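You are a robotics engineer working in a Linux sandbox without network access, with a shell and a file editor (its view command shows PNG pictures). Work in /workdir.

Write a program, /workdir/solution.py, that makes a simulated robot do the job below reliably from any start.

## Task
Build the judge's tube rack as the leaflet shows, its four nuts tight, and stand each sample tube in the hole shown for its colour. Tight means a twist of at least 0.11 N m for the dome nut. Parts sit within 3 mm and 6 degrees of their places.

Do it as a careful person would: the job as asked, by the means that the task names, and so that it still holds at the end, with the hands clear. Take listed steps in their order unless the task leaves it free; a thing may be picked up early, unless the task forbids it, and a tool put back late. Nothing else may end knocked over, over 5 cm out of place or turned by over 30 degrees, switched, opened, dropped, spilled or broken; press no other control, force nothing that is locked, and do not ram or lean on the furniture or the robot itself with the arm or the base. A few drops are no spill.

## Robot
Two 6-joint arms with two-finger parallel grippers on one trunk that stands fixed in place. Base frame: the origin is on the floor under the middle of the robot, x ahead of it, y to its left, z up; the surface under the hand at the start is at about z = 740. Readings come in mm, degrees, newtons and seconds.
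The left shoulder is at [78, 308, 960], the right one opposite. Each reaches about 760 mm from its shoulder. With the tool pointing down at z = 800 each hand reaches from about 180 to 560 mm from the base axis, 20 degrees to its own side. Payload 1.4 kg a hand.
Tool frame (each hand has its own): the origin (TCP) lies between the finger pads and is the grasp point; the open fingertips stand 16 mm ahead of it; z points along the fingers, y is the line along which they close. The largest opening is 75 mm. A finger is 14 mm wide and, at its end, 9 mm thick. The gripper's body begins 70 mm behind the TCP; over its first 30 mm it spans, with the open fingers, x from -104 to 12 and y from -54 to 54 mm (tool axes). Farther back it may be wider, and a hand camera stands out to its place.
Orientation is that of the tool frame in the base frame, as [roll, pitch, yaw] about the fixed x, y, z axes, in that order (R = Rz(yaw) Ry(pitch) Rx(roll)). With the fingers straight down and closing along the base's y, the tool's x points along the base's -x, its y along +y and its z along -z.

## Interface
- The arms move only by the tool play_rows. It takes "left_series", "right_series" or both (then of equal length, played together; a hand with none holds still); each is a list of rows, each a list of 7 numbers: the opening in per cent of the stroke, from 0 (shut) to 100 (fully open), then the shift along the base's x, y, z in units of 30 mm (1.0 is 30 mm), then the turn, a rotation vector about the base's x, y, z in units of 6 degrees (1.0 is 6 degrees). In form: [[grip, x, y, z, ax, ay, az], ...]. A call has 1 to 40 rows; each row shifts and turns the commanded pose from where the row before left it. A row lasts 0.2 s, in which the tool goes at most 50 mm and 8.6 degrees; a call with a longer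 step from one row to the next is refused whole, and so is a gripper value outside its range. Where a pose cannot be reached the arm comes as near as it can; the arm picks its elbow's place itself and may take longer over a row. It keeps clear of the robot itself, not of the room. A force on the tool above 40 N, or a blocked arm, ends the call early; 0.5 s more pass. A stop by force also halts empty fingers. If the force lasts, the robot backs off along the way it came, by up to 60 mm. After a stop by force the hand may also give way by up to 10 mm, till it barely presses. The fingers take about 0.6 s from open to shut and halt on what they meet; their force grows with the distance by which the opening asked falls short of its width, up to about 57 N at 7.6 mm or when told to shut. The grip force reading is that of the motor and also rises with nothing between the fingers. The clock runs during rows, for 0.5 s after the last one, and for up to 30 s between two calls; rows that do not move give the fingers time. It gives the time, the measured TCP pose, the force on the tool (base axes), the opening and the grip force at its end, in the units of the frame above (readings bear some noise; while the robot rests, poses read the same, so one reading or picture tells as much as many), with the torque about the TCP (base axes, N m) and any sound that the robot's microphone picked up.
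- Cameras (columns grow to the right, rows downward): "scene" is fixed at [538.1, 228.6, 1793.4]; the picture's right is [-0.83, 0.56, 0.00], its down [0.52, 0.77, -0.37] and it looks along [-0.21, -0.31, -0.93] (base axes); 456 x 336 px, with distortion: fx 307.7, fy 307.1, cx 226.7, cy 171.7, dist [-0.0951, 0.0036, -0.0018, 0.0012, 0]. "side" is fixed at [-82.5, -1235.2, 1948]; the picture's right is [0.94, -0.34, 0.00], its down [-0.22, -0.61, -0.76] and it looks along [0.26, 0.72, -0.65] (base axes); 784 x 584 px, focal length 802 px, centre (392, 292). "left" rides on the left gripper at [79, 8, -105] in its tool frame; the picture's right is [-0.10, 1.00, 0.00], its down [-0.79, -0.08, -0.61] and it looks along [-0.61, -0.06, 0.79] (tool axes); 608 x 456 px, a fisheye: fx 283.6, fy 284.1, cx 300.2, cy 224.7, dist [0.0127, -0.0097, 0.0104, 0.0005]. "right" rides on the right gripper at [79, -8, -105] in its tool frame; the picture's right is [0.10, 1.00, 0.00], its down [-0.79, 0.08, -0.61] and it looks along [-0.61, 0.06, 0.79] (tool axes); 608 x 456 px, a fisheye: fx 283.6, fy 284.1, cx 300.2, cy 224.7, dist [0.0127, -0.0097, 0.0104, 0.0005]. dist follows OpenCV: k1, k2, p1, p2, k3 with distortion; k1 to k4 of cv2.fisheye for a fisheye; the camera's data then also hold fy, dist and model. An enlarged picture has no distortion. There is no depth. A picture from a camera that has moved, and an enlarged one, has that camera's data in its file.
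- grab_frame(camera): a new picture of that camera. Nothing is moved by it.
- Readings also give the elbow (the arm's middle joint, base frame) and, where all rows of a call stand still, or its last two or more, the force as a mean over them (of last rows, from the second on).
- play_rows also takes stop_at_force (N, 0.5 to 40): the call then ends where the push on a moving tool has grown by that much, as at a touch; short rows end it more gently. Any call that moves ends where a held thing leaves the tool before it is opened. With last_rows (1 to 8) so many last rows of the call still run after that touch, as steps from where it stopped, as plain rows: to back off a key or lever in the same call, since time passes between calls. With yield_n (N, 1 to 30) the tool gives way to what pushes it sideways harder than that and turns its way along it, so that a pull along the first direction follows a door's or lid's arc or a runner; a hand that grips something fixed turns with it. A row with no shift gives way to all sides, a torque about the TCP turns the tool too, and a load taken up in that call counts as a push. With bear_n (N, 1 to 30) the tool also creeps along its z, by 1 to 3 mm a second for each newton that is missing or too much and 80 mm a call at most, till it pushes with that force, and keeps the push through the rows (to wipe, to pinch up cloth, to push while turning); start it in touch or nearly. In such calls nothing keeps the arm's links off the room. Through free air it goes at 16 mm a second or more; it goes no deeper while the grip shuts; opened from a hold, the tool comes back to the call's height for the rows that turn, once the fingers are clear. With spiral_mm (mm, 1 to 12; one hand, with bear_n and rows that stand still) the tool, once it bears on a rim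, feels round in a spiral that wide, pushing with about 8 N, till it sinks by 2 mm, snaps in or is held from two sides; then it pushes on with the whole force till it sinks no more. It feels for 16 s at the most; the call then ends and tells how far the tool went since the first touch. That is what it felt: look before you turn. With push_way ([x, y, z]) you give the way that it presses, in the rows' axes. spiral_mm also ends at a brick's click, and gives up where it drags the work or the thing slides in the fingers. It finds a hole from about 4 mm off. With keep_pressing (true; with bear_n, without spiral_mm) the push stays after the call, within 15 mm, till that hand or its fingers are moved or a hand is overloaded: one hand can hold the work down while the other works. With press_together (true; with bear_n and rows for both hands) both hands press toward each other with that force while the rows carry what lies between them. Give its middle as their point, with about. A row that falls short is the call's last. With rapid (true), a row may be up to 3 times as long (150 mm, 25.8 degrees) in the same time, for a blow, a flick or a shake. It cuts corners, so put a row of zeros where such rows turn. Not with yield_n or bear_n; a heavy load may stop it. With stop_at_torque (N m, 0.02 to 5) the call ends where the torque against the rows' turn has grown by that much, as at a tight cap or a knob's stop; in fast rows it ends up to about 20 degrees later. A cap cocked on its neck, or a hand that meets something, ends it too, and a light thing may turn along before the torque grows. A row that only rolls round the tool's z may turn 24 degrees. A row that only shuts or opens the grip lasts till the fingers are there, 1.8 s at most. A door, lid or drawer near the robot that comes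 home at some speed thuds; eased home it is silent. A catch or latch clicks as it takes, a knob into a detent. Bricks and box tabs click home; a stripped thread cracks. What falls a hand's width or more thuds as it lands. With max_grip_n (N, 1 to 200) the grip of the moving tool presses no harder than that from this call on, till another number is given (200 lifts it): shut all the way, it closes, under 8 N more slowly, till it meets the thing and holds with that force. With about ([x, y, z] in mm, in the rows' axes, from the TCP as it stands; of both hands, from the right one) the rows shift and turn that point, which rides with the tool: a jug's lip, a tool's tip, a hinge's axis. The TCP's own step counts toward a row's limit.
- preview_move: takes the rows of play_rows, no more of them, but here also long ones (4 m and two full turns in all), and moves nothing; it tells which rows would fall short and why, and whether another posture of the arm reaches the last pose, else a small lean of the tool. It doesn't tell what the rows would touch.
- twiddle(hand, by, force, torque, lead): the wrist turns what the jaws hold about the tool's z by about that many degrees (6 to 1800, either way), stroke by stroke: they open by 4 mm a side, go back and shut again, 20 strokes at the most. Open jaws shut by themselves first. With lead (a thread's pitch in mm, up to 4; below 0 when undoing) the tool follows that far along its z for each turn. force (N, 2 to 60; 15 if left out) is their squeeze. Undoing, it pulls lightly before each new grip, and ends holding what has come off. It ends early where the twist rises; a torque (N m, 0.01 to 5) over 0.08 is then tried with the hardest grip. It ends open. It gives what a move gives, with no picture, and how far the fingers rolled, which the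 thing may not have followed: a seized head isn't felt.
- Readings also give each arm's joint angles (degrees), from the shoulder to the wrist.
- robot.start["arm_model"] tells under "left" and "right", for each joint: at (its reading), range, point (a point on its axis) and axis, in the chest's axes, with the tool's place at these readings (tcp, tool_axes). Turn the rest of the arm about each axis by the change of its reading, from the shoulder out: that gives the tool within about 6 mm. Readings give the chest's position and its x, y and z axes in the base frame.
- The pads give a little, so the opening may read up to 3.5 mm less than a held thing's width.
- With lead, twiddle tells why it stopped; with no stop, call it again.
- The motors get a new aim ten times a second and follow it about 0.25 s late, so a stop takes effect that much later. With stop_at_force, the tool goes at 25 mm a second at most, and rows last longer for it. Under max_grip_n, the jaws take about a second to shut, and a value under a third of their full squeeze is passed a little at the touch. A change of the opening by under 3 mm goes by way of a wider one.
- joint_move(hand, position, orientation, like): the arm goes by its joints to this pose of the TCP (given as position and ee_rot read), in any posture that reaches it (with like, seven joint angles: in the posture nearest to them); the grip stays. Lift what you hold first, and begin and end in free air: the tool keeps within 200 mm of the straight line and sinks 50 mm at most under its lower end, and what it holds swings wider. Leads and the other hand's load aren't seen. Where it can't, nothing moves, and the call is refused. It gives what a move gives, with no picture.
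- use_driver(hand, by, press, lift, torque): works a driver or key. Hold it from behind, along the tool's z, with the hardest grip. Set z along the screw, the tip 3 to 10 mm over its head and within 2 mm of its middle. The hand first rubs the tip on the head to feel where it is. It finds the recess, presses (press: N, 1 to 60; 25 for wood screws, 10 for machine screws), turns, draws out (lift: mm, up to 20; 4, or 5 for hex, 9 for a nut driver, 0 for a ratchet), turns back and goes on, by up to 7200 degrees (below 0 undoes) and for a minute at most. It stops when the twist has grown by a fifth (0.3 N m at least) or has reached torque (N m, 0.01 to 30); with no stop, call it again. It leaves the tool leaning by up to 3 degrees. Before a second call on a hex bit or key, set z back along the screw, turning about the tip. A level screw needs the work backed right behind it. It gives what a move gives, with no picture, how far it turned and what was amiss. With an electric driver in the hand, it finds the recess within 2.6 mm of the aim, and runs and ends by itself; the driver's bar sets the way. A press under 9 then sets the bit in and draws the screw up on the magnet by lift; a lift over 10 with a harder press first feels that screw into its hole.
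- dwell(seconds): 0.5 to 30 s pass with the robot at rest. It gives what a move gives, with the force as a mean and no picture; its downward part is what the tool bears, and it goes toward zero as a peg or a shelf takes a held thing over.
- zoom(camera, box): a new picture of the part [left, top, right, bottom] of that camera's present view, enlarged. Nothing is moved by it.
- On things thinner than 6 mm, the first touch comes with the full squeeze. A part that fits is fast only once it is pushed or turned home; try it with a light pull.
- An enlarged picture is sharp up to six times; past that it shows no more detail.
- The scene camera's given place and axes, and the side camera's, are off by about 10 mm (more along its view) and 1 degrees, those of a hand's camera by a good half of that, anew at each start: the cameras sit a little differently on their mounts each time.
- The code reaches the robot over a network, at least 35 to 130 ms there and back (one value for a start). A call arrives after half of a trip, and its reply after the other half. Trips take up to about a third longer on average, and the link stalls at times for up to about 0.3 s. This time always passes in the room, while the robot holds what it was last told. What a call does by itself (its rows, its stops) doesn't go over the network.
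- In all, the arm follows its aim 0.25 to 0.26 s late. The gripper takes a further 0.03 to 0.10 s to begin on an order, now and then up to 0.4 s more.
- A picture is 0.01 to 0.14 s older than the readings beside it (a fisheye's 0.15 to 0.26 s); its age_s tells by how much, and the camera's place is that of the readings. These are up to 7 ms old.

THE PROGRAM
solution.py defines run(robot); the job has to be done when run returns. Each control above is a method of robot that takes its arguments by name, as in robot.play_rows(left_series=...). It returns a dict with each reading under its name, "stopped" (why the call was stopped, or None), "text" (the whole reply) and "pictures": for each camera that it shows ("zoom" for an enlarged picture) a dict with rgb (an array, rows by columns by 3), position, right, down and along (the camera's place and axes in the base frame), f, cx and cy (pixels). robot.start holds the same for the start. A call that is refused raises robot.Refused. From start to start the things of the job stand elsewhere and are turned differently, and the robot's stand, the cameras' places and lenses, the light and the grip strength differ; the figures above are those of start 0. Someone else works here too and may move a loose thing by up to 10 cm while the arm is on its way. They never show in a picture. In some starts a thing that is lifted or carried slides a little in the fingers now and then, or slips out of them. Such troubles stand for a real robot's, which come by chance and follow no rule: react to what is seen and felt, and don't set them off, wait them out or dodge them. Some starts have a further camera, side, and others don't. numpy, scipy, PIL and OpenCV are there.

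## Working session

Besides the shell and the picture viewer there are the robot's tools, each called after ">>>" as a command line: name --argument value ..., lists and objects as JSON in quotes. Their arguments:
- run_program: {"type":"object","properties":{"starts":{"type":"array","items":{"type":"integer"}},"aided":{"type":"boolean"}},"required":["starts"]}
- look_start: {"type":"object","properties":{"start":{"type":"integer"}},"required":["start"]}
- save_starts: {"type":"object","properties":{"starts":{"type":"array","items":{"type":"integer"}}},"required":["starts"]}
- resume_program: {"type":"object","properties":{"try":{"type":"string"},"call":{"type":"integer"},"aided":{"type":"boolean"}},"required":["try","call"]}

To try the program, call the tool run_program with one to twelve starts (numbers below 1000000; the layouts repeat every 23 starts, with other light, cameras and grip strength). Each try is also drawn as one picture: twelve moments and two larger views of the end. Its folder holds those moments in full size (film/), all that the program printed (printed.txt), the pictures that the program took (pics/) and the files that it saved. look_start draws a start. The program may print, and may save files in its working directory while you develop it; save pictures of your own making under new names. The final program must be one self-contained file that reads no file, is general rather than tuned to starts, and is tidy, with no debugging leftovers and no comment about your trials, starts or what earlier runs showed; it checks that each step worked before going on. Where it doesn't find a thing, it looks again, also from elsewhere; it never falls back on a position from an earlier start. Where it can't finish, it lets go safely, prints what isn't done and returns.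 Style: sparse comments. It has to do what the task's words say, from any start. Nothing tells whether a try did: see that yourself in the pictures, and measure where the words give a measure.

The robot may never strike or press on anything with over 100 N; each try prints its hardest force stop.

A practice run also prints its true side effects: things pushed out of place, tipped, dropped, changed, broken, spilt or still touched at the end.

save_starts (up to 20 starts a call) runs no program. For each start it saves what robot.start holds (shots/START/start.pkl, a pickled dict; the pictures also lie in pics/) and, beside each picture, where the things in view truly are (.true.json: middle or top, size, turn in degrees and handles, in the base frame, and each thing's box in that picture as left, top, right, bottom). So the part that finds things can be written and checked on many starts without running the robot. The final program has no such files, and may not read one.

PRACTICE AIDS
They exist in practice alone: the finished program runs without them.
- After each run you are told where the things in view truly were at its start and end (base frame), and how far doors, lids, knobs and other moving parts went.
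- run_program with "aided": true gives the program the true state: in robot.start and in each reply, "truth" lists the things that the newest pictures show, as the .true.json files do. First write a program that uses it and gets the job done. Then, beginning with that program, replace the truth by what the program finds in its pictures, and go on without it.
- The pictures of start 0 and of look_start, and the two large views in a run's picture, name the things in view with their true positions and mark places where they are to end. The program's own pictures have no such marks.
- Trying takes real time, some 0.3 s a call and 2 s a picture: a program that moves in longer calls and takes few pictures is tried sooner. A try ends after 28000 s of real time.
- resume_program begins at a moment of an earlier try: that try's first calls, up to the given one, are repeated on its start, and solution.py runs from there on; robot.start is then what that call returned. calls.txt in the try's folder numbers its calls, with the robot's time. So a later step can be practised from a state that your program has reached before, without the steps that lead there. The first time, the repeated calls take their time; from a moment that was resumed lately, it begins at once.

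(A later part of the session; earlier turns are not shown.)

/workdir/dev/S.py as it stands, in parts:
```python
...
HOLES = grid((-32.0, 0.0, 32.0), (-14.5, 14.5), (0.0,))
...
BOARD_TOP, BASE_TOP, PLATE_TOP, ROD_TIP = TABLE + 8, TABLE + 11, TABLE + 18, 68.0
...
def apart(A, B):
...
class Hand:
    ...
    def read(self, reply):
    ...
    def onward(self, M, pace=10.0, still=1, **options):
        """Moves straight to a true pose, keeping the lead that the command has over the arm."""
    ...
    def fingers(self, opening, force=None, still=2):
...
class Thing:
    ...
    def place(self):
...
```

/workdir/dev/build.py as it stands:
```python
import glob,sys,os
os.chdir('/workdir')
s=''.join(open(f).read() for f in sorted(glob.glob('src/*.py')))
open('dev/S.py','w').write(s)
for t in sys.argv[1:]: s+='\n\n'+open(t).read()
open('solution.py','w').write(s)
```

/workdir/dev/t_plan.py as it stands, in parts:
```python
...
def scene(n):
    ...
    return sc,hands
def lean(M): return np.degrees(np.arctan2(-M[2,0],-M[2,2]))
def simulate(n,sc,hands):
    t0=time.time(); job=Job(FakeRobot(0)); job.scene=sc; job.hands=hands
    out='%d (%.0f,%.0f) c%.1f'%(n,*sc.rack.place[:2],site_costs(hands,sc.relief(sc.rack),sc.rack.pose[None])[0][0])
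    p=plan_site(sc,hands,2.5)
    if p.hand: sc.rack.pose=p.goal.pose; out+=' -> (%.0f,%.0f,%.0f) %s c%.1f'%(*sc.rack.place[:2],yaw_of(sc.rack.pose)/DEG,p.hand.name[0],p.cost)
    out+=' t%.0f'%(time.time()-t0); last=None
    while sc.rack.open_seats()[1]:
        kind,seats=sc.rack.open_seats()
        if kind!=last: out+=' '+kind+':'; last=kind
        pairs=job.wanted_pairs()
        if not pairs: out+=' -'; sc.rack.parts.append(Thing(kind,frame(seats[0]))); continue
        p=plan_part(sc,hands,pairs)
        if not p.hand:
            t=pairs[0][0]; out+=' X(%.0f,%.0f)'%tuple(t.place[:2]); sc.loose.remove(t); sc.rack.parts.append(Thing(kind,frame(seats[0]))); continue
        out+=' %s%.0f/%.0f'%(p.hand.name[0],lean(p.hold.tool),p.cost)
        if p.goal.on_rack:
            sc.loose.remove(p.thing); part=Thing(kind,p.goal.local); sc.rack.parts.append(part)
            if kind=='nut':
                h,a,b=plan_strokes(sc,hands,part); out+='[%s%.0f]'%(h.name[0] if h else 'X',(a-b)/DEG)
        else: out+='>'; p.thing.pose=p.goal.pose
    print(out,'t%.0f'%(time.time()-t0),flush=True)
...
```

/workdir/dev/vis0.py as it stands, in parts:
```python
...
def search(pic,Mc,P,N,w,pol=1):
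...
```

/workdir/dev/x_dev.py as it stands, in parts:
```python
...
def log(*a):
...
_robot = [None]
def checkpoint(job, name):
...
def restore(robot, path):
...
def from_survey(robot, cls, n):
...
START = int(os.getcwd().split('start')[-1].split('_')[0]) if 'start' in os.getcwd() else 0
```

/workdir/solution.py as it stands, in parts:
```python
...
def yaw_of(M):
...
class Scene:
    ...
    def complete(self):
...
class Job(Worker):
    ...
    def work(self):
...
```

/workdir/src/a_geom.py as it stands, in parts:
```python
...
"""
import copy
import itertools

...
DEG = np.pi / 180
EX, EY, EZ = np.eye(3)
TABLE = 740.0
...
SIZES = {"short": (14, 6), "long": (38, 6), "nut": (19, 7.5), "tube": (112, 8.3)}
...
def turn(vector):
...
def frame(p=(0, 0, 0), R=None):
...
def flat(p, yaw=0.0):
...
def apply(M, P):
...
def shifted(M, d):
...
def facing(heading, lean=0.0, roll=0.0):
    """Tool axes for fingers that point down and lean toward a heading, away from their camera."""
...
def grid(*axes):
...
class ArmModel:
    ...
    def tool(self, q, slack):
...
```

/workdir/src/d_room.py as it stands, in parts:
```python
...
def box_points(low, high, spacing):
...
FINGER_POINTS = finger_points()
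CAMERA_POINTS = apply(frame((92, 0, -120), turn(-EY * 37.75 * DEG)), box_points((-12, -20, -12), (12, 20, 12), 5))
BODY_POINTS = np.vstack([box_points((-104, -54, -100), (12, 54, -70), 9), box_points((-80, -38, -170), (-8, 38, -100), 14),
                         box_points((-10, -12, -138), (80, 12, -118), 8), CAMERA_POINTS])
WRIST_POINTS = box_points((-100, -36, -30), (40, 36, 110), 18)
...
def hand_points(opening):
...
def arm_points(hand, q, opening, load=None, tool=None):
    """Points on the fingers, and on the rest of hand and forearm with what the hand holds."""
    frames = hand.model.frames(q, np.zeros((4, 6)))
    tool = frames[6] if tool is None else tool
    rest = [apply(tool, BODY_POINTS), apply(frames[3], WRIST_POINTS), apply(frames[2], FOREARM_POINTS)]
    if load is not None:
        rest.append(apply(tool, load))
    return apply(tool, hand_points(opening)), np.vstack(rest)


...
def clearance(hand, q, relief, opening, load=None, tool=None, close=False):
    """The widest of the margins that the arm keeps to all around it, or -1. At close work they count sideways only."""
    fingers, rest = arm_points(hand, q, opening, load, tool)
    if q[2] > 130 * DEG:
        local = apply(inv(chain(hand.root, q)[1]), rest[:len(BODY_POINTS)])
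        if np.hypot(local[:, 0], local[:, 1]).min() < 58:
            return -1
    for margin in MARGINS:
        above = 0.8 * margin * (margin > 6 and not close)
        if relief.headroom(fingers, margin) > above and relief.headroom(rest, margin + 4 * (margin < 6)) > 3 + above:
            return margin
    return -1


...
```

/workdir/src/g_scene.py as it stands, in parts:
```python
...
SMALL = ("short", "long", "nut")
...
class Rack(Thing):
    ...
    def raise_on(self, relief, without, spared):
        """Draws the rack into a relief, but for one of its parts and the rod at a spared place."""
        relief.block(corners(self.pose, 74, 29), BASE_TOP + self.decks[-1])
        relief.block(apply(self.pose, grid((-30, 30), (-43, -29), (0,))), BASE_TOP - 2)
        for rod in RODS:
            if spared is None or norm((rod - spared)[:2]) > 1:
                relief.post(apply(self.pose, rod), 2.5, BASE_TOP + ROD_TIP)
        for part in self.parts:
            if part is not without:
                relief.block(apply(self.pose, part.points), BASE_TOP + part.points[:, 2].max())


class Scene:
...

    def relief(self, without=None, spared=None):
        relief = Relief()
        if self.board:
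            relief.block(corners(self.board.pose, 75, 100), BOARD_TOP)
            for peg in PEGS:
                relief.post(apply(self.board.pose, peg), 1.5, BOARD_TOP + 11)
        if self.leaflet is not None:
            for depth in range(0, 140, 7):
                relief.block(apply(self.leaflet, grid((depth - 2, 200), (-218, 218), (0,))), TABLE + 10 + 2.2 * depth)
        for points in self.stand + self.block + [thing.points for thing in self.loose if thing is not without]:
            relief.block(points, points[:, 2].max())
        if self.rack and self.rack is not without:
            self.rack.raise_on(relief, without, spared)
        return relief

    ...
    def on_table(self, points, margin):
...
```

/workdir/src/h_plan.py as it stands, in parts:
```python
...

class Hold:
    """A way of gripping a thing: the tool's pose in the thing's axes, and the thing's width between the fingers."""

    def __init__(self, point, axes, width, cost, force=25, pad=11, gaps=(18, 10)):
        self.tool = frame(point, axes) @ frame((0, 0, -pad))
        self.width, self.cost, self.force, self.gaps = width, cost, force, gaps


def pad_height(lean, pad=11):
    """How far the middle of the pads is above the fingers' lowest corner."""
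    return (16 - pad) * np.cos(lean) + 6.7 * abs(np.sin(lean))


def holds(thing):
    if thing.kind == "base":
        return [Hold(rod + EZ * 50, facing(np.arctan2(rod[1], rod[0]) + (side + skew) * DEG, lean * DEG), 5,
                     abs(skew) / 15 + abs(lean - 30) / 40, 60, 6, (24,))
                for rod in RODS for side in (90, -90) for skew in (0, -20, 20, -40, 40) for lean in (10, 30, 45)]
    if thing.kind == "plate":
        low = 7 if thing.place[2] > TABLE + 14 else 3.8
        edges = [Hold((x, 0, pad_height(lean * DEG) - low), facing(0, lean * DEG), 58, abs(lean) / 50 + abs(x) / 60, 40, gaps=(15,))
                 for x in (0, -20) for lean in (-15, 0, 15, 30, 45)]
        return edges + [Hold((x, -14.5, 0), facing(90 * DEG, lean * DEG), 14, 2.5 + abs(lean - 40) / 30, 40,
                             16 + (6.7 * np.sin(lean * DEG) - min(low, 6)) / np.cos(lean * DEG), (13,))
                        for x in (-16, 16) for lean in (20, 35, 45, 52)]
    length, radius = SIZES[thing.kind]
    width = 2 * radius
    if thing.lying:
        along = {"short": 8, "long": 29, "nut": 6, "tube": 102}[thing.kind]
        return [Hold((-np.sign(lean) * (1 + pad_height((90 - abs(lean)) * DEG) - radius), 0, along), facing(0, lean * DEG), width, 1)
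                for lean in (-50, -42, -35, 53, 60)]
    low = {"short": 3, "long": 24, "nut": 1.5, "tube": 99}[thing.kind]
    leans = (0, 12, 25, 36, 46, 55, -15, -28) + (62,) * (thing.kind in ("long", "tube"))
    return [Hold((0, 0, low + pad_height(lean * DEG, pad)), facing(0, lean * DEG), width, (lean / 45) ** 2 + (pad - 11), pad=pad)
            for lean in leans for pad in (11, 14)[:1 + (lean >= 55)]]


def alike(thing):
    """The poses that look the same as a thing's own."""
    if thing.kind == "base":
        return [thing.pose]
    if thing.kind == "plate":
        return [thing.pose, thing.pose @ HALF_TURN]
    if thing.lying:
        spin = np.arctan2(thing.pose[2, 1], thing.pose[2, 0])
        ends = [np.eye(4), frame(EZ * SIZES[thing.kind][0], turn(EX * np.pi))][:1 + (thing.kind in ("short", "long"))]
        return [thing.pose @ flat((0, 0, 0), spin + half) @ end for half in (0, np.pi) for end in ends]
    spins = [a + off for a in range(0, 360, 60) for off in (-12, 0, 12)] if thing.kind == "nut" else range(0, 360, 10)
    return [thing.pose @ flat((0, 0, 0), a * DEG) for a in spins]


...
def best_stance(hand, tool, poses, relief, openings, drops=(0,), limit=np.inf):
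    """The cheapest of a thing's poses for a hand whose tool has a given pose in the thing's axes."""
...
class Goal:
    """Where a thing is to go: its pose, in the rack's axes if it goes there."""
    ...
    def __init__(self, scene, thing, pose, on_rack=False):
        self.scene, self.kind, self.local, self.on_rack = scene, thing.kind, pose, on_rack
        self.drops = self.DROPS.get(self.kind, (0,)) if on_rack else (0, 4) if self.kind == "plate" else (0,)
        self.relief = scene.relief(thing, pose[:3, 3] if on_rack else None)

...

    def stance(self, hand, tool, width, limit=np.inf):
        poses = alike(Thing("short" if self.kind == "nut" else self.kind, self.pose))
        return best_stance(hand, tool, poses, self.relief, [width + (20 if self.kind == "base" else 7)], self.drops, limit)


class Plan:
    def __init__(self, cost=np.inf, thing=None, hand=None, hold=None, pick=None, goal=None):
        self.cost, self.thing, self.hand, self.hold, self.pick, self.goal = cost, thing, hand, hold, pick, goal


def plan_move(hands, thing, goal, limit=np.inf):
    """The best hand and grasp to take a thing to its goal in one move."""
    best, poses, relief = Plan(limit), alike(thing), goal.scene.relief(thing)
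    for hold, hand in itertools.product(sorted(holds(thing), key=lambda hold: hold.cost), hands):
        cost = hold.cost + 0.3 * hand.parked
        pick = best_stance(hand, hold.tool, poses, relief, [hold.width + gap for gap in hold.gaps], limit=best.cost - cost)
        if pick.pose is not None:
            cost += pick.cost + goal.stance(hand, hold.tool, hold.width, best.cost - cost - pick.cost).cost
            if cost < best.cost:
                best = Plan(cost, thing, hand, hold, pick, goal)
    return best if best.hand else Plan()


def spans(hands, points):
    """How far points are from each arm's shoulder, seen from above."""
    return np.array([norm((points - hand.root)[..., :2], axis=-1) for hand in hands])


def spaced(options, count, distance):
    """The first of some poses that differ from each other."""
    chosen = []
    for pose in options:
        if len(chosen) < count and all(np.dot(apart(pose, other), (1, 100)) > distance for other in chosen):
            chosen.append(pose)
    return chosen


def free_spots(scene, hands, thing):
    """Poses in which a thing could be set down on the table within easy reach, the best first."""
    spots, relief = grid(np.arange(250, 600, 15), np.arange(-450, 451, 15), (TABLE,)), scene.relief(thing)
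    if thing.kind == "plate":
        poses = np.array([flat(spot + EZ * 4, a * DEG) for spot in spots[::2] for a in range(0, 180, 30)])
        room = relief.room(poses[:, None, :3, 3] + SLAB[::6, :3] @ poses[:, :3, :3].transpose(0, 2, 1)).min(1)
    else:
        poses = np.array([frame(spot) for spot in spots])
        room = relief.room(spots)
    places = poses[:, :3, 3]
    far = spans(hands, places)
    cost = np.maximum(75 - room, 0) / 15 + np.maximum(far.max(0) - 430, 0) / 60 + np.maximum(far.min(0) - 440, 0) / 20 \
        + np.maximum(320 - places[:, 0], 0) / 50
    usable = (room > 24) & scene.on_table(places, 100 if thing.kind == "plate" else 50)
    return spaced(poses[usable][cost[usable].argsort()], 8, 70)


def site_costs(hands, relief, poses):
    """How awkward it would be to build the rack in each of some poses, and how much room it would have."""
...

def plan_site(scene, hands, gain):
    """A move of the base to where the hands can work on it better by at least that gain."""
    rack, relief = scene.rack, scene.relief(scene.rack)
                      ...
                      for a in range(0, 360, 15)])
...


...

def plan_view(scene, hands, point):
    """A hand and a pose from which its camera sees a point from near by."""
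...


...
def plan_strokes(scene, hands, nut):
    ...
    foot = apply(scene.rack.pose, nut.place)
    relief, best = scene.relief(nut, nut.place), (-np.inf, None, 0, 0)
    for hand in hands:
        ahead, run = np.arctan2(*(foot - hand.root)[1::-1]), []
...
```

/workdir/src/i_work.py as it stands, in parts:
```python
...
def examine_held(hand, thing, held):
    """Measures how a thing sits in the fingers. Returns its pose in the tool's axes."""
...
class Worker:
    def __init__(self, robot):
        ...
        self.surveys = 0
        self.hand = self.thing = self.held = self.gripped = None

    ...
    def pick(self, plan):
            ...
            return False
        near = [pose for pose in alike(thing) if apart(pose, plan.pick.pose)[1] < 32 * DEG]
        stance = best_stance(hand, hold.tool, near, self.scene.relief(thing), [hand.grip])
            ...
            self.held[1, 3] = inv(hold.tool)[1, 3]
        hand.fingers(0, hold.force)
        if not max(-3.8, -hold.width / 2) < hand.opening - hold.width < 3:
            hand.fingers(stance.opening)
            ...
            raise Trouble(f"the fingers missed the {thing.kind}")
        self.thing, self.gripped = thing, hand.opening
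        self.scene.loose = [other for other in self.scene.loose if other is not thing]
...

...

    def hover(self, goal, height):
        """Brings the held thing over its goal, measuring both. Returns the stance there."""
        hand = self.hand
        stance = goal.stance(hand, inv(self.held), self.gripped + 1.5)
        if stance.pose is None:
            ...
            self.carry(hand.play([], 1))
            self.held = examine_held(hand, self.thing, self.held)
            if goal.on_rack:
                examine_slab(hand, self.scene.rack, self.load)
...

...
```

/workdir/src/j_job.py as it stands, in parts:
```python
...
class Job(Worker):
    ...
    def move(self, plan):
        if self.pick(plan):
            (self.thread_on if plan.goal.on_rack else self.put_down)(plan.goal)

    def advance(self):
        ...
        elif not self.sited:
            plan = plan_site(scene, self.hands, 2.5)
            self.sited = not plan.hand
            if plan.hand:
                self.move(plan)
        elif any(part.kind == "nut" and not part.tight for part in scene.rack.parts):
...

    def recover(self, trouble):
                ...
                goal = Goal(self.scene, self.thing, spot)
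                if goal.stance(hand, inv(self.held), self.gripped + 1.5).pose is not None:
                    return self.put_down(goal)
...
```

```bash
cd /workdir; python3 - <<'E'
def sub(path, a, b, n=1):
    s=open(path).read(); assert a in s, (path, a); open(path,'w').write(s.replace(a,b,n))
sub('src/a_geom.py','import copy\n','import contextlib\nimport copy\n')
sub('src/d_room.py','''CAMERA_POINTS = apply(frame((92, 0, -120), turn(-EY * 37.75 * DEG)), box_points((-12, -20, -12), (12, 20, 12), 5))
BODY_POINTS = np.vstack([box_points((-104, -54, -100), (12, 54, -70), 9), box_points((-80, -38, -170), (-8, 38, -100), 14),
                         box_points((-10, -12, -138), (80, 12, -118), 8), CAMERA_POINTS])''','''CAMERA_POINTS = apply(frame((90.5, 8, -127), turn(-EY * 37.75 * DEG)),
                      np.vstack([box_points((-11, -9, -11), (11, 9, 11), 5), box_points((-4, -7, 11), (10, 7, 22), 5)]))
BODY_POINTS = np.vstack([box_points((-104, -54, -100), (12, 54, -70), 9), box_points((-80, -38, -170), (-8, 38, -100), 14),
                         box_points((-10, -8, -140), (80, 14, -120), 8), CAMERA_POINTS])''')
sub('src/d_room.py','rest = [apply(tool, BODY_POINTS),','rest = [apply(tool, BODY_POINTS * (1, hand.side, 1)),')
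sub('src/d_room.py','> 3 + above:','> 3 - 2 * close + above:')
s=open('src/h_plan.py').read()
a=s.index('class Hold:'); b=s.index('def alike')
s=s[:a]+'''class Hold:
    """A way of gripping a thing: the tool's pose in the thing's axes, and the thing's width between the fingers.

    A rough hold only serves to bring the thing nearer and to set it down as it was.
    """

    def __init__(self, point, axes, width, cost, force=25, pad=11, gaps=(18, 10), rough=False):
        self.tool = frame(point, axes) @ frame((0, 0, -pad))
        self.width, self.cost, self.force, self.gaps, self.rough = width, cost, force, gaps, rough

    def poses(self, thing):
        """The poses in which the thing may be taken to be."""
        stretched = thing.kind == "nut" and not thing.lying and self.tool[2, 2] > -0.6
        return alike(Thing("short", thing.pose) if stretched else thing)


def pad_height(lean, pad=11):
    """How far the middle of the pads is above the fingers' lowest corner."""
    return (16 - pad) * np.cos(lean * DEG) + 6.7 * abs(np.sin(lean * DEG))


def base_holds():
    """By a rod, with the fingers closing toward the weight."""
    return [Hold(rod + EZ * 50, facing(np.arctan2(rod[1], rod[0]) + (side + skew) * DEG, lean * DEG), 5,
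                 abs(skew) / 15 + abs(lean - 30) / 40, 60, 6, (24,))
            for rod in RODS for side in (90, -90) for skew in (0, -20, 20, -40, 40) for lean in (10, 30, 45)]


def plate_holds(depth):
    """Across its width, or by two of its large holes."""
    edges = [Hold((x, 0, pad_height(lean) - depth), facing(0, lean * DEG), 58, abs(lean) / 50 + abs(x) / 60, 40, gaps=(15,))
             for x in (0, -20) for lean in (-15, 0, 15, 30, 45)]
    return edges + [Hold((a + b) / 2, facing(np.arctan2(a[0] - b[0], b[1] - a[1]), lean * DEG), norm(a - b) - 18,
                         2.5 + abs(lean - 40) / 30 + 0.7 * (a[1] != b[1]), 40,
                         16 + (6.7 * np.sin(lean * DEG) - min(depth, 6)) / np.cos(lean * DEG), (13,))
                    for a, b in itertools.permutations(HOLES, 2) if a[0] - b[0] == 32 and a[1] + b[1] <= 0
                    for lean in (20, 35, 45, 52)]


def standing_holds(kind):
    """From above, and leaning ever farther out. At the end of its reach the hand rolls, to lift its camera off the table."""
    width, low = 2 * SIZES[kind][1], {"short": 3, "long": 24, "nut": 1.5, "tube": 99}[kind]
    options = [(lean, low, 11) for lean in (0, 12, 25, 36, 46, 54, -15, -28)]
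    options += {"short": [(57, 6.5, 13)], "nut": [(56.5, 5, 13)], "long": [(61.5, 24, 13), (64, 29, 14)], "tube": [(62, 99, 11)]}[kind]
    found = [Hold(EZ * (low + pad_height(lean, pad)), facing(0, lean * DEG), width, (lean / 45) ** 2 + pad - 11, pad=pad)
             for lean, low, pad in options]
    for (lean, roll), side in itertools.product(((58, 20), (60, 27), (61.5, 32), (63, 36), (64.3, 40), (66.5, 45)), (1, -1)):
        axes = facing(0, lean * DEG, side * roll * DEG)
        height = 0.3 + 18 * (kind == "long") - ((hand_points(width + 8) - EZ * 13.5) @ axes[2]).min()
        found += [Hold(EZ * height, axes, width, roll / 4, pad=13.5, gaps=(8,), rough=True)] * (kind != "tube")
    return found


def lying_holds(kind):
    """Slanting along the part, so that it can be stood up, or else from its side or its ends."""
    (length, radius), along = SIZES[kind], {"short": 8, "long": 29, "nut": 6, "tube": 102}[kind]
    found = [Hold((-np.sign(lean) * (1 + pad_height(90 - abs(lean)) - radius), 0, along), facing(0, lean * DEG), 2 * radius, 1)
             for lean in (-50, -42, -35, 53, 60)]
    for lean, ends in itertools.product((0, 25, 42, 54), (0, 1)[:1 + (kind != "tube")]):
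        for heading in (90, -90) if ends else (0, 180):
            axes = turn(EY * 90 * DEG) @ facing(heading * DEG, lean * DEG)
            found.append(Hold((1 + pad_height(lean) - radius, 0, length / 2 if ends else min(along, 0.65 * length)), axes,
                              length if ends else 2 * radius, 2 + ends + (lean / 45) ** 2, rough=True))
    return found


def holds(thing):
    if thing.kind == "base":
        return base_holds()
    if thing.kind == "plate":
        return plate_holds(7 if thing.place[2] > TABLE + 14 else 3.8)
    return lying_holds(thing.kind) if thing.lying else standing_holds(thing.kind)


'''+s[b:]
s=s.replace('''    def stance(self, hand, tool, width, limit=np.inf):
        poses = alike(Thing("short" if self.kind == "nut" else self.kind, self.pose))
        return best_stance(hand, tool, poses, self.relief, [width + (20 if self.kind == "base" else 7)], self.drops, limit)
''','''    def stance(self, hand, tool, width, lying=False, limit=np.inf):
        if lying:
            side = flat((0, 0, 0), np.pi) @ frame((SIZES[self.kind][0] / 2, 0, SIZES[self.kind][1]), turn(-EY * 90 * DEG))
            poses = [self.pose @ flat((0, 0, 0), a * DEG) @ side for a in range(0, 360, 15)]
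        else:
            poses = alike(Thing("short" if self.kind == "nut" else self.kind, self.pose))
        return best_stance(hand, tool, poses, self.relief, [width + (20 if self.kind == "base" else 7)], self.drops, limit)
''')
s=s.replace('''if on_rack else (0, 4) if self.kind == "plate" else (0,)''','''if on_rack else (0, 2, 4)''')
a=s.index('class Plan:'); b=s.index('def spans')
s=s[:a]+'''class Plan:
    def __init__(self, cost=np.inf, thing=None, hand=None, hold=None, pick=None, goal=None, end=None):
        self.cost, self.thing, self.hand, self.hold, self.pick, self.goal, self.end = cost, thing, hand, hold, pick, goal, end


def pickings(hands, thing, relief):
    """The ways of picking a thing up, the cheapest first."""
    found = []
    for hold, hand in itertools.product(holds(thing), hands):
        if norm((thing.middle - hand.root)[:2]) < 800:
            pick = best_stance(hand, hold.tool, hold.poses(thing), relief, [hold.width + gap for gap in hold.gaps])
            if pick.pose is not None:
                found.append(Plan(hold.cost + 0.3 * hand.parked + pick.cost, thing, hand, hold, pick))
    return sorted(found, key=lambda plan: plan.cost)


def plan_move(picks, goal, limit=np.inf):
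    """The best of some ways of picking a thing up, to take it to its goal in one move."""
    best = Plan(limit)
    for plan in picks:
        if plan.cost < best.cost and not (plan.hold.rough and goal.on_rack):
            end = goal.stance(plan.hand, plan.hold.tool, plan.hold.width, plan.hold.rough and plan.thing.lying, best.cost - plan.cost)
            if end.pose is not None:
                best = Plan(plan.cost + end.cost, plan.thing, plan.hand, plan.hold, plan.pick, goal, end)
    return best if best.hand else Plan()


@contextlib.contextmanager
def supposing(thing, pose):
    real, thing.pose = thing.pose, pose
    yield
    thing.pose = real


'''+s[b:]
s=s.replace('grid(np.arange(250, 600, 15), np.arange(-450, 451, 15), (TABLE,))','grid(np.arange(250, 680, 15), np.arange(-450, 451, 15), (TABLE,))')
s=s.replace('''np.maximum(far.min(0) - 440, 0) / 20''','''np.maximum(far.min(0) - 440, 0) / 30''')
s=s.replace('''usable = (room > 24) &''','''usable = (room > (65 if thing.kind == "tube" else 24)) &''')
s=s.replace('''.argsort()], 8, 70)''','''.argsort()], 30, 60)''')
a=s.index('def spaced'); b=s.index('def free_spots')
s=s[:a]+'''def spaced(poses, count, distance):
    """The first of some poses on the table that differ from each other."""
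    chosen = []
    while len(poses) and len(chosen) < count:
        chosen.append(poses[0])
        poses = poses[norm(poses[:, :2, 3] - poses[0, :2, 3], axis=1) + 100 * norm(poses[:, :2, 0] - poses[0, :2, 0], axis=1) > distance]
    return chosen


'''+s[b:]
a=s.index('def plan_site'); b=s.index('def plan_view')
s=s[:a]+'''def plan_site(scene, hands):
    """A move of the base to where the hands can work on it much better, if there is one."""
    rack, relief = scene.rack, scene.relief(scene.rack)
    plates = [(plate, pickings(hands, plate, scene.relief(plate))) for plate in scene.loose if plate.kind == "plate"]

    def plates_cost(pose):
        with supposing(rack, pose):
            return sum(min(plan_move(picks, Goal(scene, plate, frame(EZ * 18), True)).cost, 9) for plate, picks in plates) / 2

    poses = np.array([flat(place, a * DEG) for place in grid(np.arange(250, 500, 12), np.arange(-400, 401, 15), (BASE_TOP,))
                      for a in range(0, 360, 15)])
    costs, room = site_costs(hands, relief, poses)
    best = Plan(site_costs(hands, relief, rack.pose[None])[0][0] + plates_cost(rack.pose) - 1.5)
    usable = (room > 18) & scene.on_table(poses[:, :3, 3], 80) & (costs < best.cost)
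    picks = pickings(hands, rack, relief)
    for pose in spaced(poses[usable][costs[usable].argsort()], 60, 50):
        cost = site_costs(hands, relief, pose[None])[0][0] + apart(pose, rack.pose)[1] / 2
        plan = plan_move(picks, Goal(scene, rack, pose), best.cost - cost)
        plan.cost += cost + (plates_cost(pose) if plan.hand else 0)
        best = plan if plan.cost < best.cost else best
    return best


def plan_detour(scene, hands, thing, picks, goal=None):
    """A move of a thing to a free spot, from where it is easier to take to its goal."""
    best = Plan()
    for rank, spot in enumerate(free_spots(scene, hands, thing)):
        plan = plan_move(picks, Goal(scene, thing, spot), best.cost - rank / 3)
        if plan.hand and goal:
            with supposing(thing, plan.end.pose):
                plan.cost += min(plan_move(pickings(hands, thing, scene.relief(thing)), goal).cost, 30)
        plan.cost += rank / 3
        best = plan if plan.cost < best.cost else best
        if best.cost < picks[0].cost + 3 + rank / 2:
            break
    return best


def plan_part(scene, hands, pairs):
    """The best move toward getting one of some things onto its seat: straight there, or to a handier place first."""
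    picks = {thing: pickings(hands, thing, scene.relief(thing)) for thing in dict(pairs)}
    best = Plan()
    for rank, (thing, seat) in enumerate(pairs):
        if best.cost < 5 and not np.array_equal(seat, pairs[rank - 1][1]):
            break
        plan = plan_move(picks[thing], Goal(scene, thing, frame(seat), True), best.cost)
        best = plan if plan.hand else best
    for thing, seat in dict(pairs[::-1]).items():
        if picks[thing] and picks[thing][0].cost + 4 < best.cost and (thing.kind != "tube" or thing.lying):
            plan = plan_detour(scene, hands, thing, picks[thing], Goal(scene, thing, frame(seat), True))
            plan.cost += 2.5
            best = plan if plan.cost < best.cost else best
    return best if best.hand else plan_clearing(scene, hands, [thing for thing in picks if not picks[thing]])


def plan_clearing(scene, hands, things):
    """A move that takes a small part out of the way of one of some things."""
    for thing in things:
        others = sorted((other for other in scene.loose if other.kind in SMALL and other is not thing),
                        key=lambda other: norm(other.place - thing.place))
        for count, other in enumerate(others[:5], 1):
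            cleared = copy.copy(scene)
            cleared.loose = [kept for kept in scene.loose if kept not in others[:count]]
            picks = pickings(hands, thing, cleared.relief(thing)) and pickings(hands, other, scene.relief(other))
            if picks:
                return plan_detour(scene, hands, other, picks)
    return Plan()


'''+s[b:]
s=s.replace('''    relief, best = scene.relief(nut, nut.place), (-np.inf, None, 0, 0)
''','''    relief, best = scene.relief(*[part for part in scene.rack.parts if part.kind == "nut"], spared=nut.place), (-np.inf, None, 0, 0)
''')
s=s.replace('scene.relief(thing, pose[:3, 3] if on_rack else None)','scene.relief(thing, spared=pose[:3, 3] if on_rack else None)')
open('src/h_plan.py','w').write(s)
sub('src/g_scene.py','def relief(self, without=None, spared=None):','def relief(self, *without, spared=None):')
sub('src/g_scene.py','if thing is not without]','if thing not in without]')
sub('src/g_scene.py','self.rack is not without:','self.rack not in without:')
sub('src/g_scene.py','if part is not without:','if part not in without:')
sub('src/g_scene.py','but for one of its parts','but for some of its parts')
sub('src/j_job.py','plan_site(scene, self.hands, 2.5)','plan_site(scene, self.hands)')
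sub('src/j_job.py','''            self.sited = not plan.hand
            if plan.hand:
                self.move(plan)''','''            self.sited = not plan.hand or self.move(plan)''')
sub('src/j_job.py','''        if self.pick(plan):
            (self.thread_on if plan.goal.on_rack else self.put_down)(plan.goal)
''','''        picked = self.pick(plan)
        if picked:
            (self.thread_on if plan.goal.on_rack else self.put_down)(plan.goal)
        return picked
''')
sub('src/j_job.py','if goal.stance(hand, inv(self.held), self.gripped + 1.5).pose is not None:','if self.stance(goal).pose is not None:')
sub('src/i_work.py','near = [pose for pose in alike(thing) if','near = [pose for pose in hold.poses(thing) if')
sub('src/i_work.py','''        hand.fingers(0, hold.force)
        if not max(-3.8, -hold.width / 2) < hand.opening - hold.width < 3:''','''        if abs(grasp[2, 1]) > 0.1:
            hand.onward(shifted(grasp, -3 * EZ))
        hand.fingers(0, hold.force)
        if not max(-3.8, -hold.width / 2) < hand.opening - hold.width < 3 + 2 * hold.rough:''')
sub('src/i_work.py','self.thing, self.gripped = thing, hand.opening','self.thing, self.gripped, self.rough = thing, hand.opening, hold.rough')
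sub('src/i_work.py','self.held = self.gripped = None','self.held = self.gripped = self.rough = None')
sub('src/i_work.py','''    def hover(self''','''    def stance(self, goal):
        return goal.stance(self.hand, inv(self.held), self.gripped + 1, self.rough and self.thing.lying)

    def hover(self''')
sub('src/i_work.py','stance = goal.stance(hand, inv(self.held), self.gripped + 1.5)','stance = self.stance(goal)')
sub('src/i_work.py','''            self.held = examine_held(hand, self.thing, self.held)
''','''            if not self.rough:
                self.held = examine_held(hand, self.thing, self.held)
''')
sub('dev/t_plan.py','plan_site(sc,hands,2.5)','plan_site(sc,hands)')
sub('dev/t_plan.py','p.thing.pose=p.goal.pose','p.thing.pose=p.end.pose; k=out.count(">")\n        if out.count(">")>9: break')
sub('dev/t_plan.py',"def lean(M): return np.degrees(np.arctan2(-M[2,0],-M[2,2]))","def lean(M): return np.degrees(np.arccos(-M[2,2]))")
E
python3 dev/build.py; cd dev;  bash par.sh t_plan.py
```

```text
23 (321,-92) c0.8 t3 short: l0/0 l25/1 l12/0 - plate: r0/1 long: l12/0 r0/0 r0/0 l25/1 plate: r15/1 nut: l12/0[r180] l25/0[r180] l15/0[r180] l12/1[r180] tube: r0/0 r0/1 r0/0 r12/1 r12/0 r0/1 t72
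26 (406,-146) c3.1 -> (370,-100,-165) l c3.5 t17 short: r0/0 r0/0 l12/0 l25/1 plate: r30/1 long: l25/0 l36/1 l46/2 l54/1 plate: r45/4 nut: r12/0[r180] l36/1[r180] l36/1[r180] l36/1[r180] tube: r0/0 r0/0 r0/0 r12/1 r0/0 r12/1 t66
27 (446,-156) c3.7 t10 short: r12/1 l25/1 r46/1 l36/1> l63/14> r25/1 plate: r35/4 long: r25/0 r25/0 r36/1 l25/0 plate: r52/4 nut: r12/0[r180] r0/0[r180] r36/1[r180] l54/2[r180] tube: r25/0 r36/1 r25/1 r36/1 r36/1 r25/1 t59
28 (397,-127) c2.2 t5 short: r0/0 r25/1 l0/0 l12/1 plate: r15/1 long: r0/0 r25/0 l25/0 l54/2 plate: r35/4 nut: r0/0[r180] l36/1[r180] l46/1[r180] - tube: r12/0 r12/1 r12/0 r0/1 r12/0 r12/1 t45
30 (637,-165) c194.6 -> (346,-325,-60) r c6.7 t7 short: r0/0 l25/3> r0/0 l36/2 l46/2 plate: r0/1 long: r25/0 r46/1 l36/1 l54/2 plate: r45/2 nut: r36/1[r180] r36/1[r180] l46/1[r100] l46/2[r180] tube: r0/0 r12/1 r0/0 r0/1 r0/0 r12/1 t72
35 (499,-109) c30.6 -> (454,-175,-75) r c7.0 t11 short: r0/0 l46/1 l58/8> r25/1 l63/14> r25/1 plate: r45/4 long: r12/0 r25/0 r46/1 r54/2 plate: r52/5 nut: l54/2[r180] l36/1[r180] r54/2[r180] r62/12> r12/0[r180] tube: r12/0 r12/1 r0/1 r0/0 r12/1 r12/1 t59
36 (405,-118) c2.9 -> (382,-115,30) l c3.9 t16 short: r12/0 l25/1 r15/1 - plate: r45/2 long: l25/0 l25/0 l25/0 l62/13> r0/0 plate: r52/4 nut: r25/0[r180] l25/0[r180] l25/0[r180] l25/1[r180] tube: r12/0 r0/1 r0/0 r12/1 r0/0 r12/1 t77
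37 (587,-326) c130.5 -> (322,-130,-90) r c2.4 t8 short: l0/0 l25/1 l46/1 - plate: r0/1 long: r0/0 l25/1 l0/0 l36/1 plate: r15/1 nut: l12/0[r180] r0/0[r170] l0/0[r180] l36/1[r180] tube: r0/0 r12/1 r0/0 r0/1 r0/1 r12/1 t67
38 (468,-436) c22.9 -> (394,-25,90) r c3.5 t7 short: r12/1 l0/0 l46/1 r46/2 plate: r15/1 long: r25/0 l0/0 l0/0 l0/0 plate: r45/4 nut: l25/0[r180] l36/1[l180] l46/2[r180] r54/2[l180] tube: r25/0 r25/1 r12/0 r12/0 r25/1 r12/1 t46
40 (361,-61) c1.3 t6 short: l0/0 l25/1 l15/1 l54/2 plate: r15/1 long: l0/0 l25/0 l46/1 - plate: r45/1 nut: l12/0[r180] r0/0[r180] l12/0[l180] l12/0[r180] tube: r0/0 r12/1 r0/0 r12/1 r12/1 r12/1 t41
42 (347,-123) c0.0 -> (370,-85,105) r c3.1 t12 short: r15/1 l15/1 l36/1 l0/1 plate: l30/2 long: r25/0 l0/0 l25/1 l25/1 plate: l45/4 nut: r0/0[r180] l12/0[r180] l25/1[r180] l0/0[r180] tube: r12/0 r12/1 r0/0 r25/1 r12/1 r12/1 t66
45 (615,-153) c215.2 -> (334,20,-90) r c3.6 t17 short: r0/1 l15/1 l46/1 l54/1 plate: r30/1 long: l0/0 l0/0 r0/0 l0/0 plate: l45/4 nut: l0/0[l180] l0/0[r180] l36/1[l180] l12/1[r180] tube: r12/0 r12/1 r12/0 r0/1 r12/1 r12/1 t72
```

```bash
cd /workdir; cat > dev/x_run.py <<'E'
class _Robot:
    def __init__(s, r): s._r, s.start, s.Refused, s.n = r, r.start, r.Refused, 0; s.seen = {}
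    def __getattr__(s, k):
        f = getattr(s._r, k)
        def call(**a):
            s.n += 1; r = f(**a)
            if 'time' in r: _now[0] = r['time']
            if k == 'play_rows':
                for l in r['text'].split('\n'):
                    if 'sound' in l or 'heard' in l or 'out of reach' in l: log('TEXT', l[:200])
            if r.get('truth') and 'pictures' in r and k != 'play_rows':
                pickle.dump((_now[0], r['truth']), open('truth.pkl', 'ab'))
            return r
        return call
def _lean(M): return np.degrees(np.arccos(-M[2, 2]))
_move, _advance, _recover, _take_in = Job.move, Job.advance, Job.recover, Job.take_in
def _mv(self, p):
    log('PLAN', p.thing.kind, p.thing.colour or '', 'lying' * bool(p.thing.lying), p.thing.place.round(), p.hand.name, 'lean %.0f' % _lean(p.hold.tool), 'rough' * p.hold.rough, 'cost %.1f' % p.cost, '->', 'rack' * p.goal.on_rack, p.goal.local[:3, 3].round(), 'drop', p.end.drop)
    return _move(self, p)
_k = [0]
def _adv(self):
    _k[0] += 1; checkpoint(self, 'c%d' % _k[0]); log('STEP', _k[0], 'calls', _robot[0].n, 'parts', len(self.scene.rack.parts) if self.scene.rack else None)
    return _advance(self)
def _rec(self, t):
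    log('TROUBLE', type(t).__name__, t, '@', '>'.join(f.name for f in traceback.extract_tb(t.__traceback__) if f.name[0] != '_')); return _recover(self, t)
def _ti(self, pics):
    _take_in(self, pics); sc = self.scene
    log('SURVEY', [p.number for p in pics[:1] if hasattr(p, 'number')], sc.complete(), sc.rack and (sc.rack.place.round(), round(yaw_of(sc.rack.pose) / DEG)), sc.colours, ' '.join('%s%.0f(%.0f,%.0f)' % (t.kind[0], 100 * t.score, *t.place[:2]) for t in sc.loose), '|', ' '.join('%s%.0f(%.0f,%.0f)' % (t.kind[0], 100 * t.score, *t.place[:2]) for t in sc.leads))
Job.move, Job.advance, Job.recover, Job.take_in = _mv, _adv, _rec, _ti
def run(robot):
    robot = _robot[0] = _Robot(robot)
    if RESUME == 'survey': job = from_survey(robot, Job, START); job.stale = False
    elif RESUME: job = restore(robot, RESUME); upgrade(job, robot)
    else: job = Job(robot)
    job.work(); log('END calls', robot.n, 'cpu %.0f' % time.process_time())
def upgrade(job, robot):
    job.__class__ = Job; fresh = Job(robot); fresh.stale = False; fresh.sited = True
    for o, f in [(job, fresh), (job.scene, fresh.scene)] + list(zip(job.hands, fresh.hands)) + [(t, Thing('short', np.eye(4))) for t in job.scene.loose + job.scene.leads + ([job.scene.rack] + job.scene.rack.parts if job.scene.rack else [])]:
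        for k, v in f.__dict__.items(): o.__dict__.setdefault(k, v)
    if job.scene.table is None: job.scene.table = getattr(job.scene, 'area', None)
E
cat > dev/go.py <<'E'
"""go.py [survey | RUN STEP]: builds the logging solution; prints the call to resume from."""
import sys,os,re,subprocess
os.chdir('/workdir'); a=sys.argv[1:]; res=None
if a==['survey']: res='survey'
elif a:
    res=f'/workdir/runs/{a[0]}/c{a[1]}.pkl'; log=open(f'runs/{a[0]}/log.txt').read()
    m=re.search(rf'STEP {a[1]} calls (\d+)',log)
    if m:
        base=re.search(r'BASE = (\d+)',open(f'runs/{a[0]}/solution.py').read()); call=int(base.group(1))+int(m.group(1))
    else: call=int(a[2])
    print('resume',a[0],'call',call)
open('dev/x_head.py','w').write(f'RESUME = {res!r}\nBASE = {call if len(a)>1 else 60 if a else 0}\n')
subprocess.run('python3 dev/build.py dev/x_head.py dev/x_common.py dev/x_dev.py dev/x_run.py',shell=True)
E
python3 dev/go.py 021_start26 10 402
```

```text
resume 021_start26 call 402
```

>>> resume_program --try "021_start26" --call 402

```text
start 26: the program ran to its end; ended at 1343 s after 434 calls; force stops 0; side effects: none; picture: runs/028_start26/film.png
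truly, at the start (base frame, mm): rack base middle [395.0, -150.0, 779.0], turned 174.0 degrees; short spacer middle [373.0, 41.0, 747.0], turned -143.0 degrees; long spacer middle [338.0, 191.0, 759.0], turned -147.0 degrees; short spacer middle [588.0, 199.0, 747.0], turned -108.0 degrees; long spacer middle [608.0, 32.0, 759.0], turned -111.0 degrees; short spacer middle [316.0, -4.0, 747.0], turned -180.0 degrees; long spacer middle [699.0, 92.0, 759.0], turned 1.0 degrees; short spacer middle [317.0, 108.0, 747.0], turned -4.0 degrees; long spacer middle [677.0, 47.0, 759.0], turned 31.0 degrees; holed acrylic plate middle [526.0, -65.0, 756.0], turned -92.0 degrees; holed acrylic plate middle [616.0, -68.0, 756.0], turned -92.0 degrees; blue-capped sample tube middle [429.0, -319.0, 802.0], turned -107.0 degrees; blue-capped sample tube middle [368.0, -347.0, 802.0], turned -107.0 degrees; green-capped sample tube middle [395.0, -262.0, 802.0], turned -107.0 degrees; green-capped sample tube middle [416.0, -362.0, 802.0], turned -107.0 degrees; yellow-capped sample tube middle [442.0, -276.0, 802.0], turned -107.0 degrees
truly, at the end (base frame, mm): rack base middle [469.0, -105.0, 779.0], turned 88.0 degrees; long spacer middle [480.0, -167.0, 788.0], turned 133.0 degrees; short spacer middle [444.0, -41.0, 758.0], turned 82.0 degrees; long spacer middle [441.0, -166.0, 788.0], turned 137.0 degrees; short spacer middle [441.0, -166.0, 758.0], turned 9.0 degrees; long spacer middle [445.0, -41.0, 788.0], turned -139.0 degrees; holed acrylic plate middle [461.0, -105.0, 767.0], turned 89.0 degrees; holed acrylic plate middle [462.0, -104.0, 809.0], turned 88.0 degrees; blue-capped sample tube middle [429.0, -319.0, 802.0], turned -107.0 degrees; blue-capped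 sample tube middle [368.0, -347.0, 802.0], turned -107.0 degrees; green-capped sample tube middle [395.0, -262.0, 802.0], turned -107.0 degrees; green-capped sample tube middle [416.0, -362.0, 802.0], turned -107.0 degrees; yellow-capped sample tube middle [442.0, -276.0, 802.0], turned -107.0 degrees; red-capped sample tube middle [381.0, -304.0, 802.0], turned -107.0 degrees; dome nut middle [672.0, 229.0, 749.0], turned -7.0 degrees; dome nut middle [655.0, 354.0, 749.0], turned -81.0 degrees
Setback: the base is not where it was
Setback: the base is not where it was
Setback: a pose is out of reach
Setback: a pose is out of reach
Setback: a pose is out of reach
Setback: a pose is out of reach
Setback: a pose is out of reach
Setback: a pose is out of reach
Still to do: nut
```

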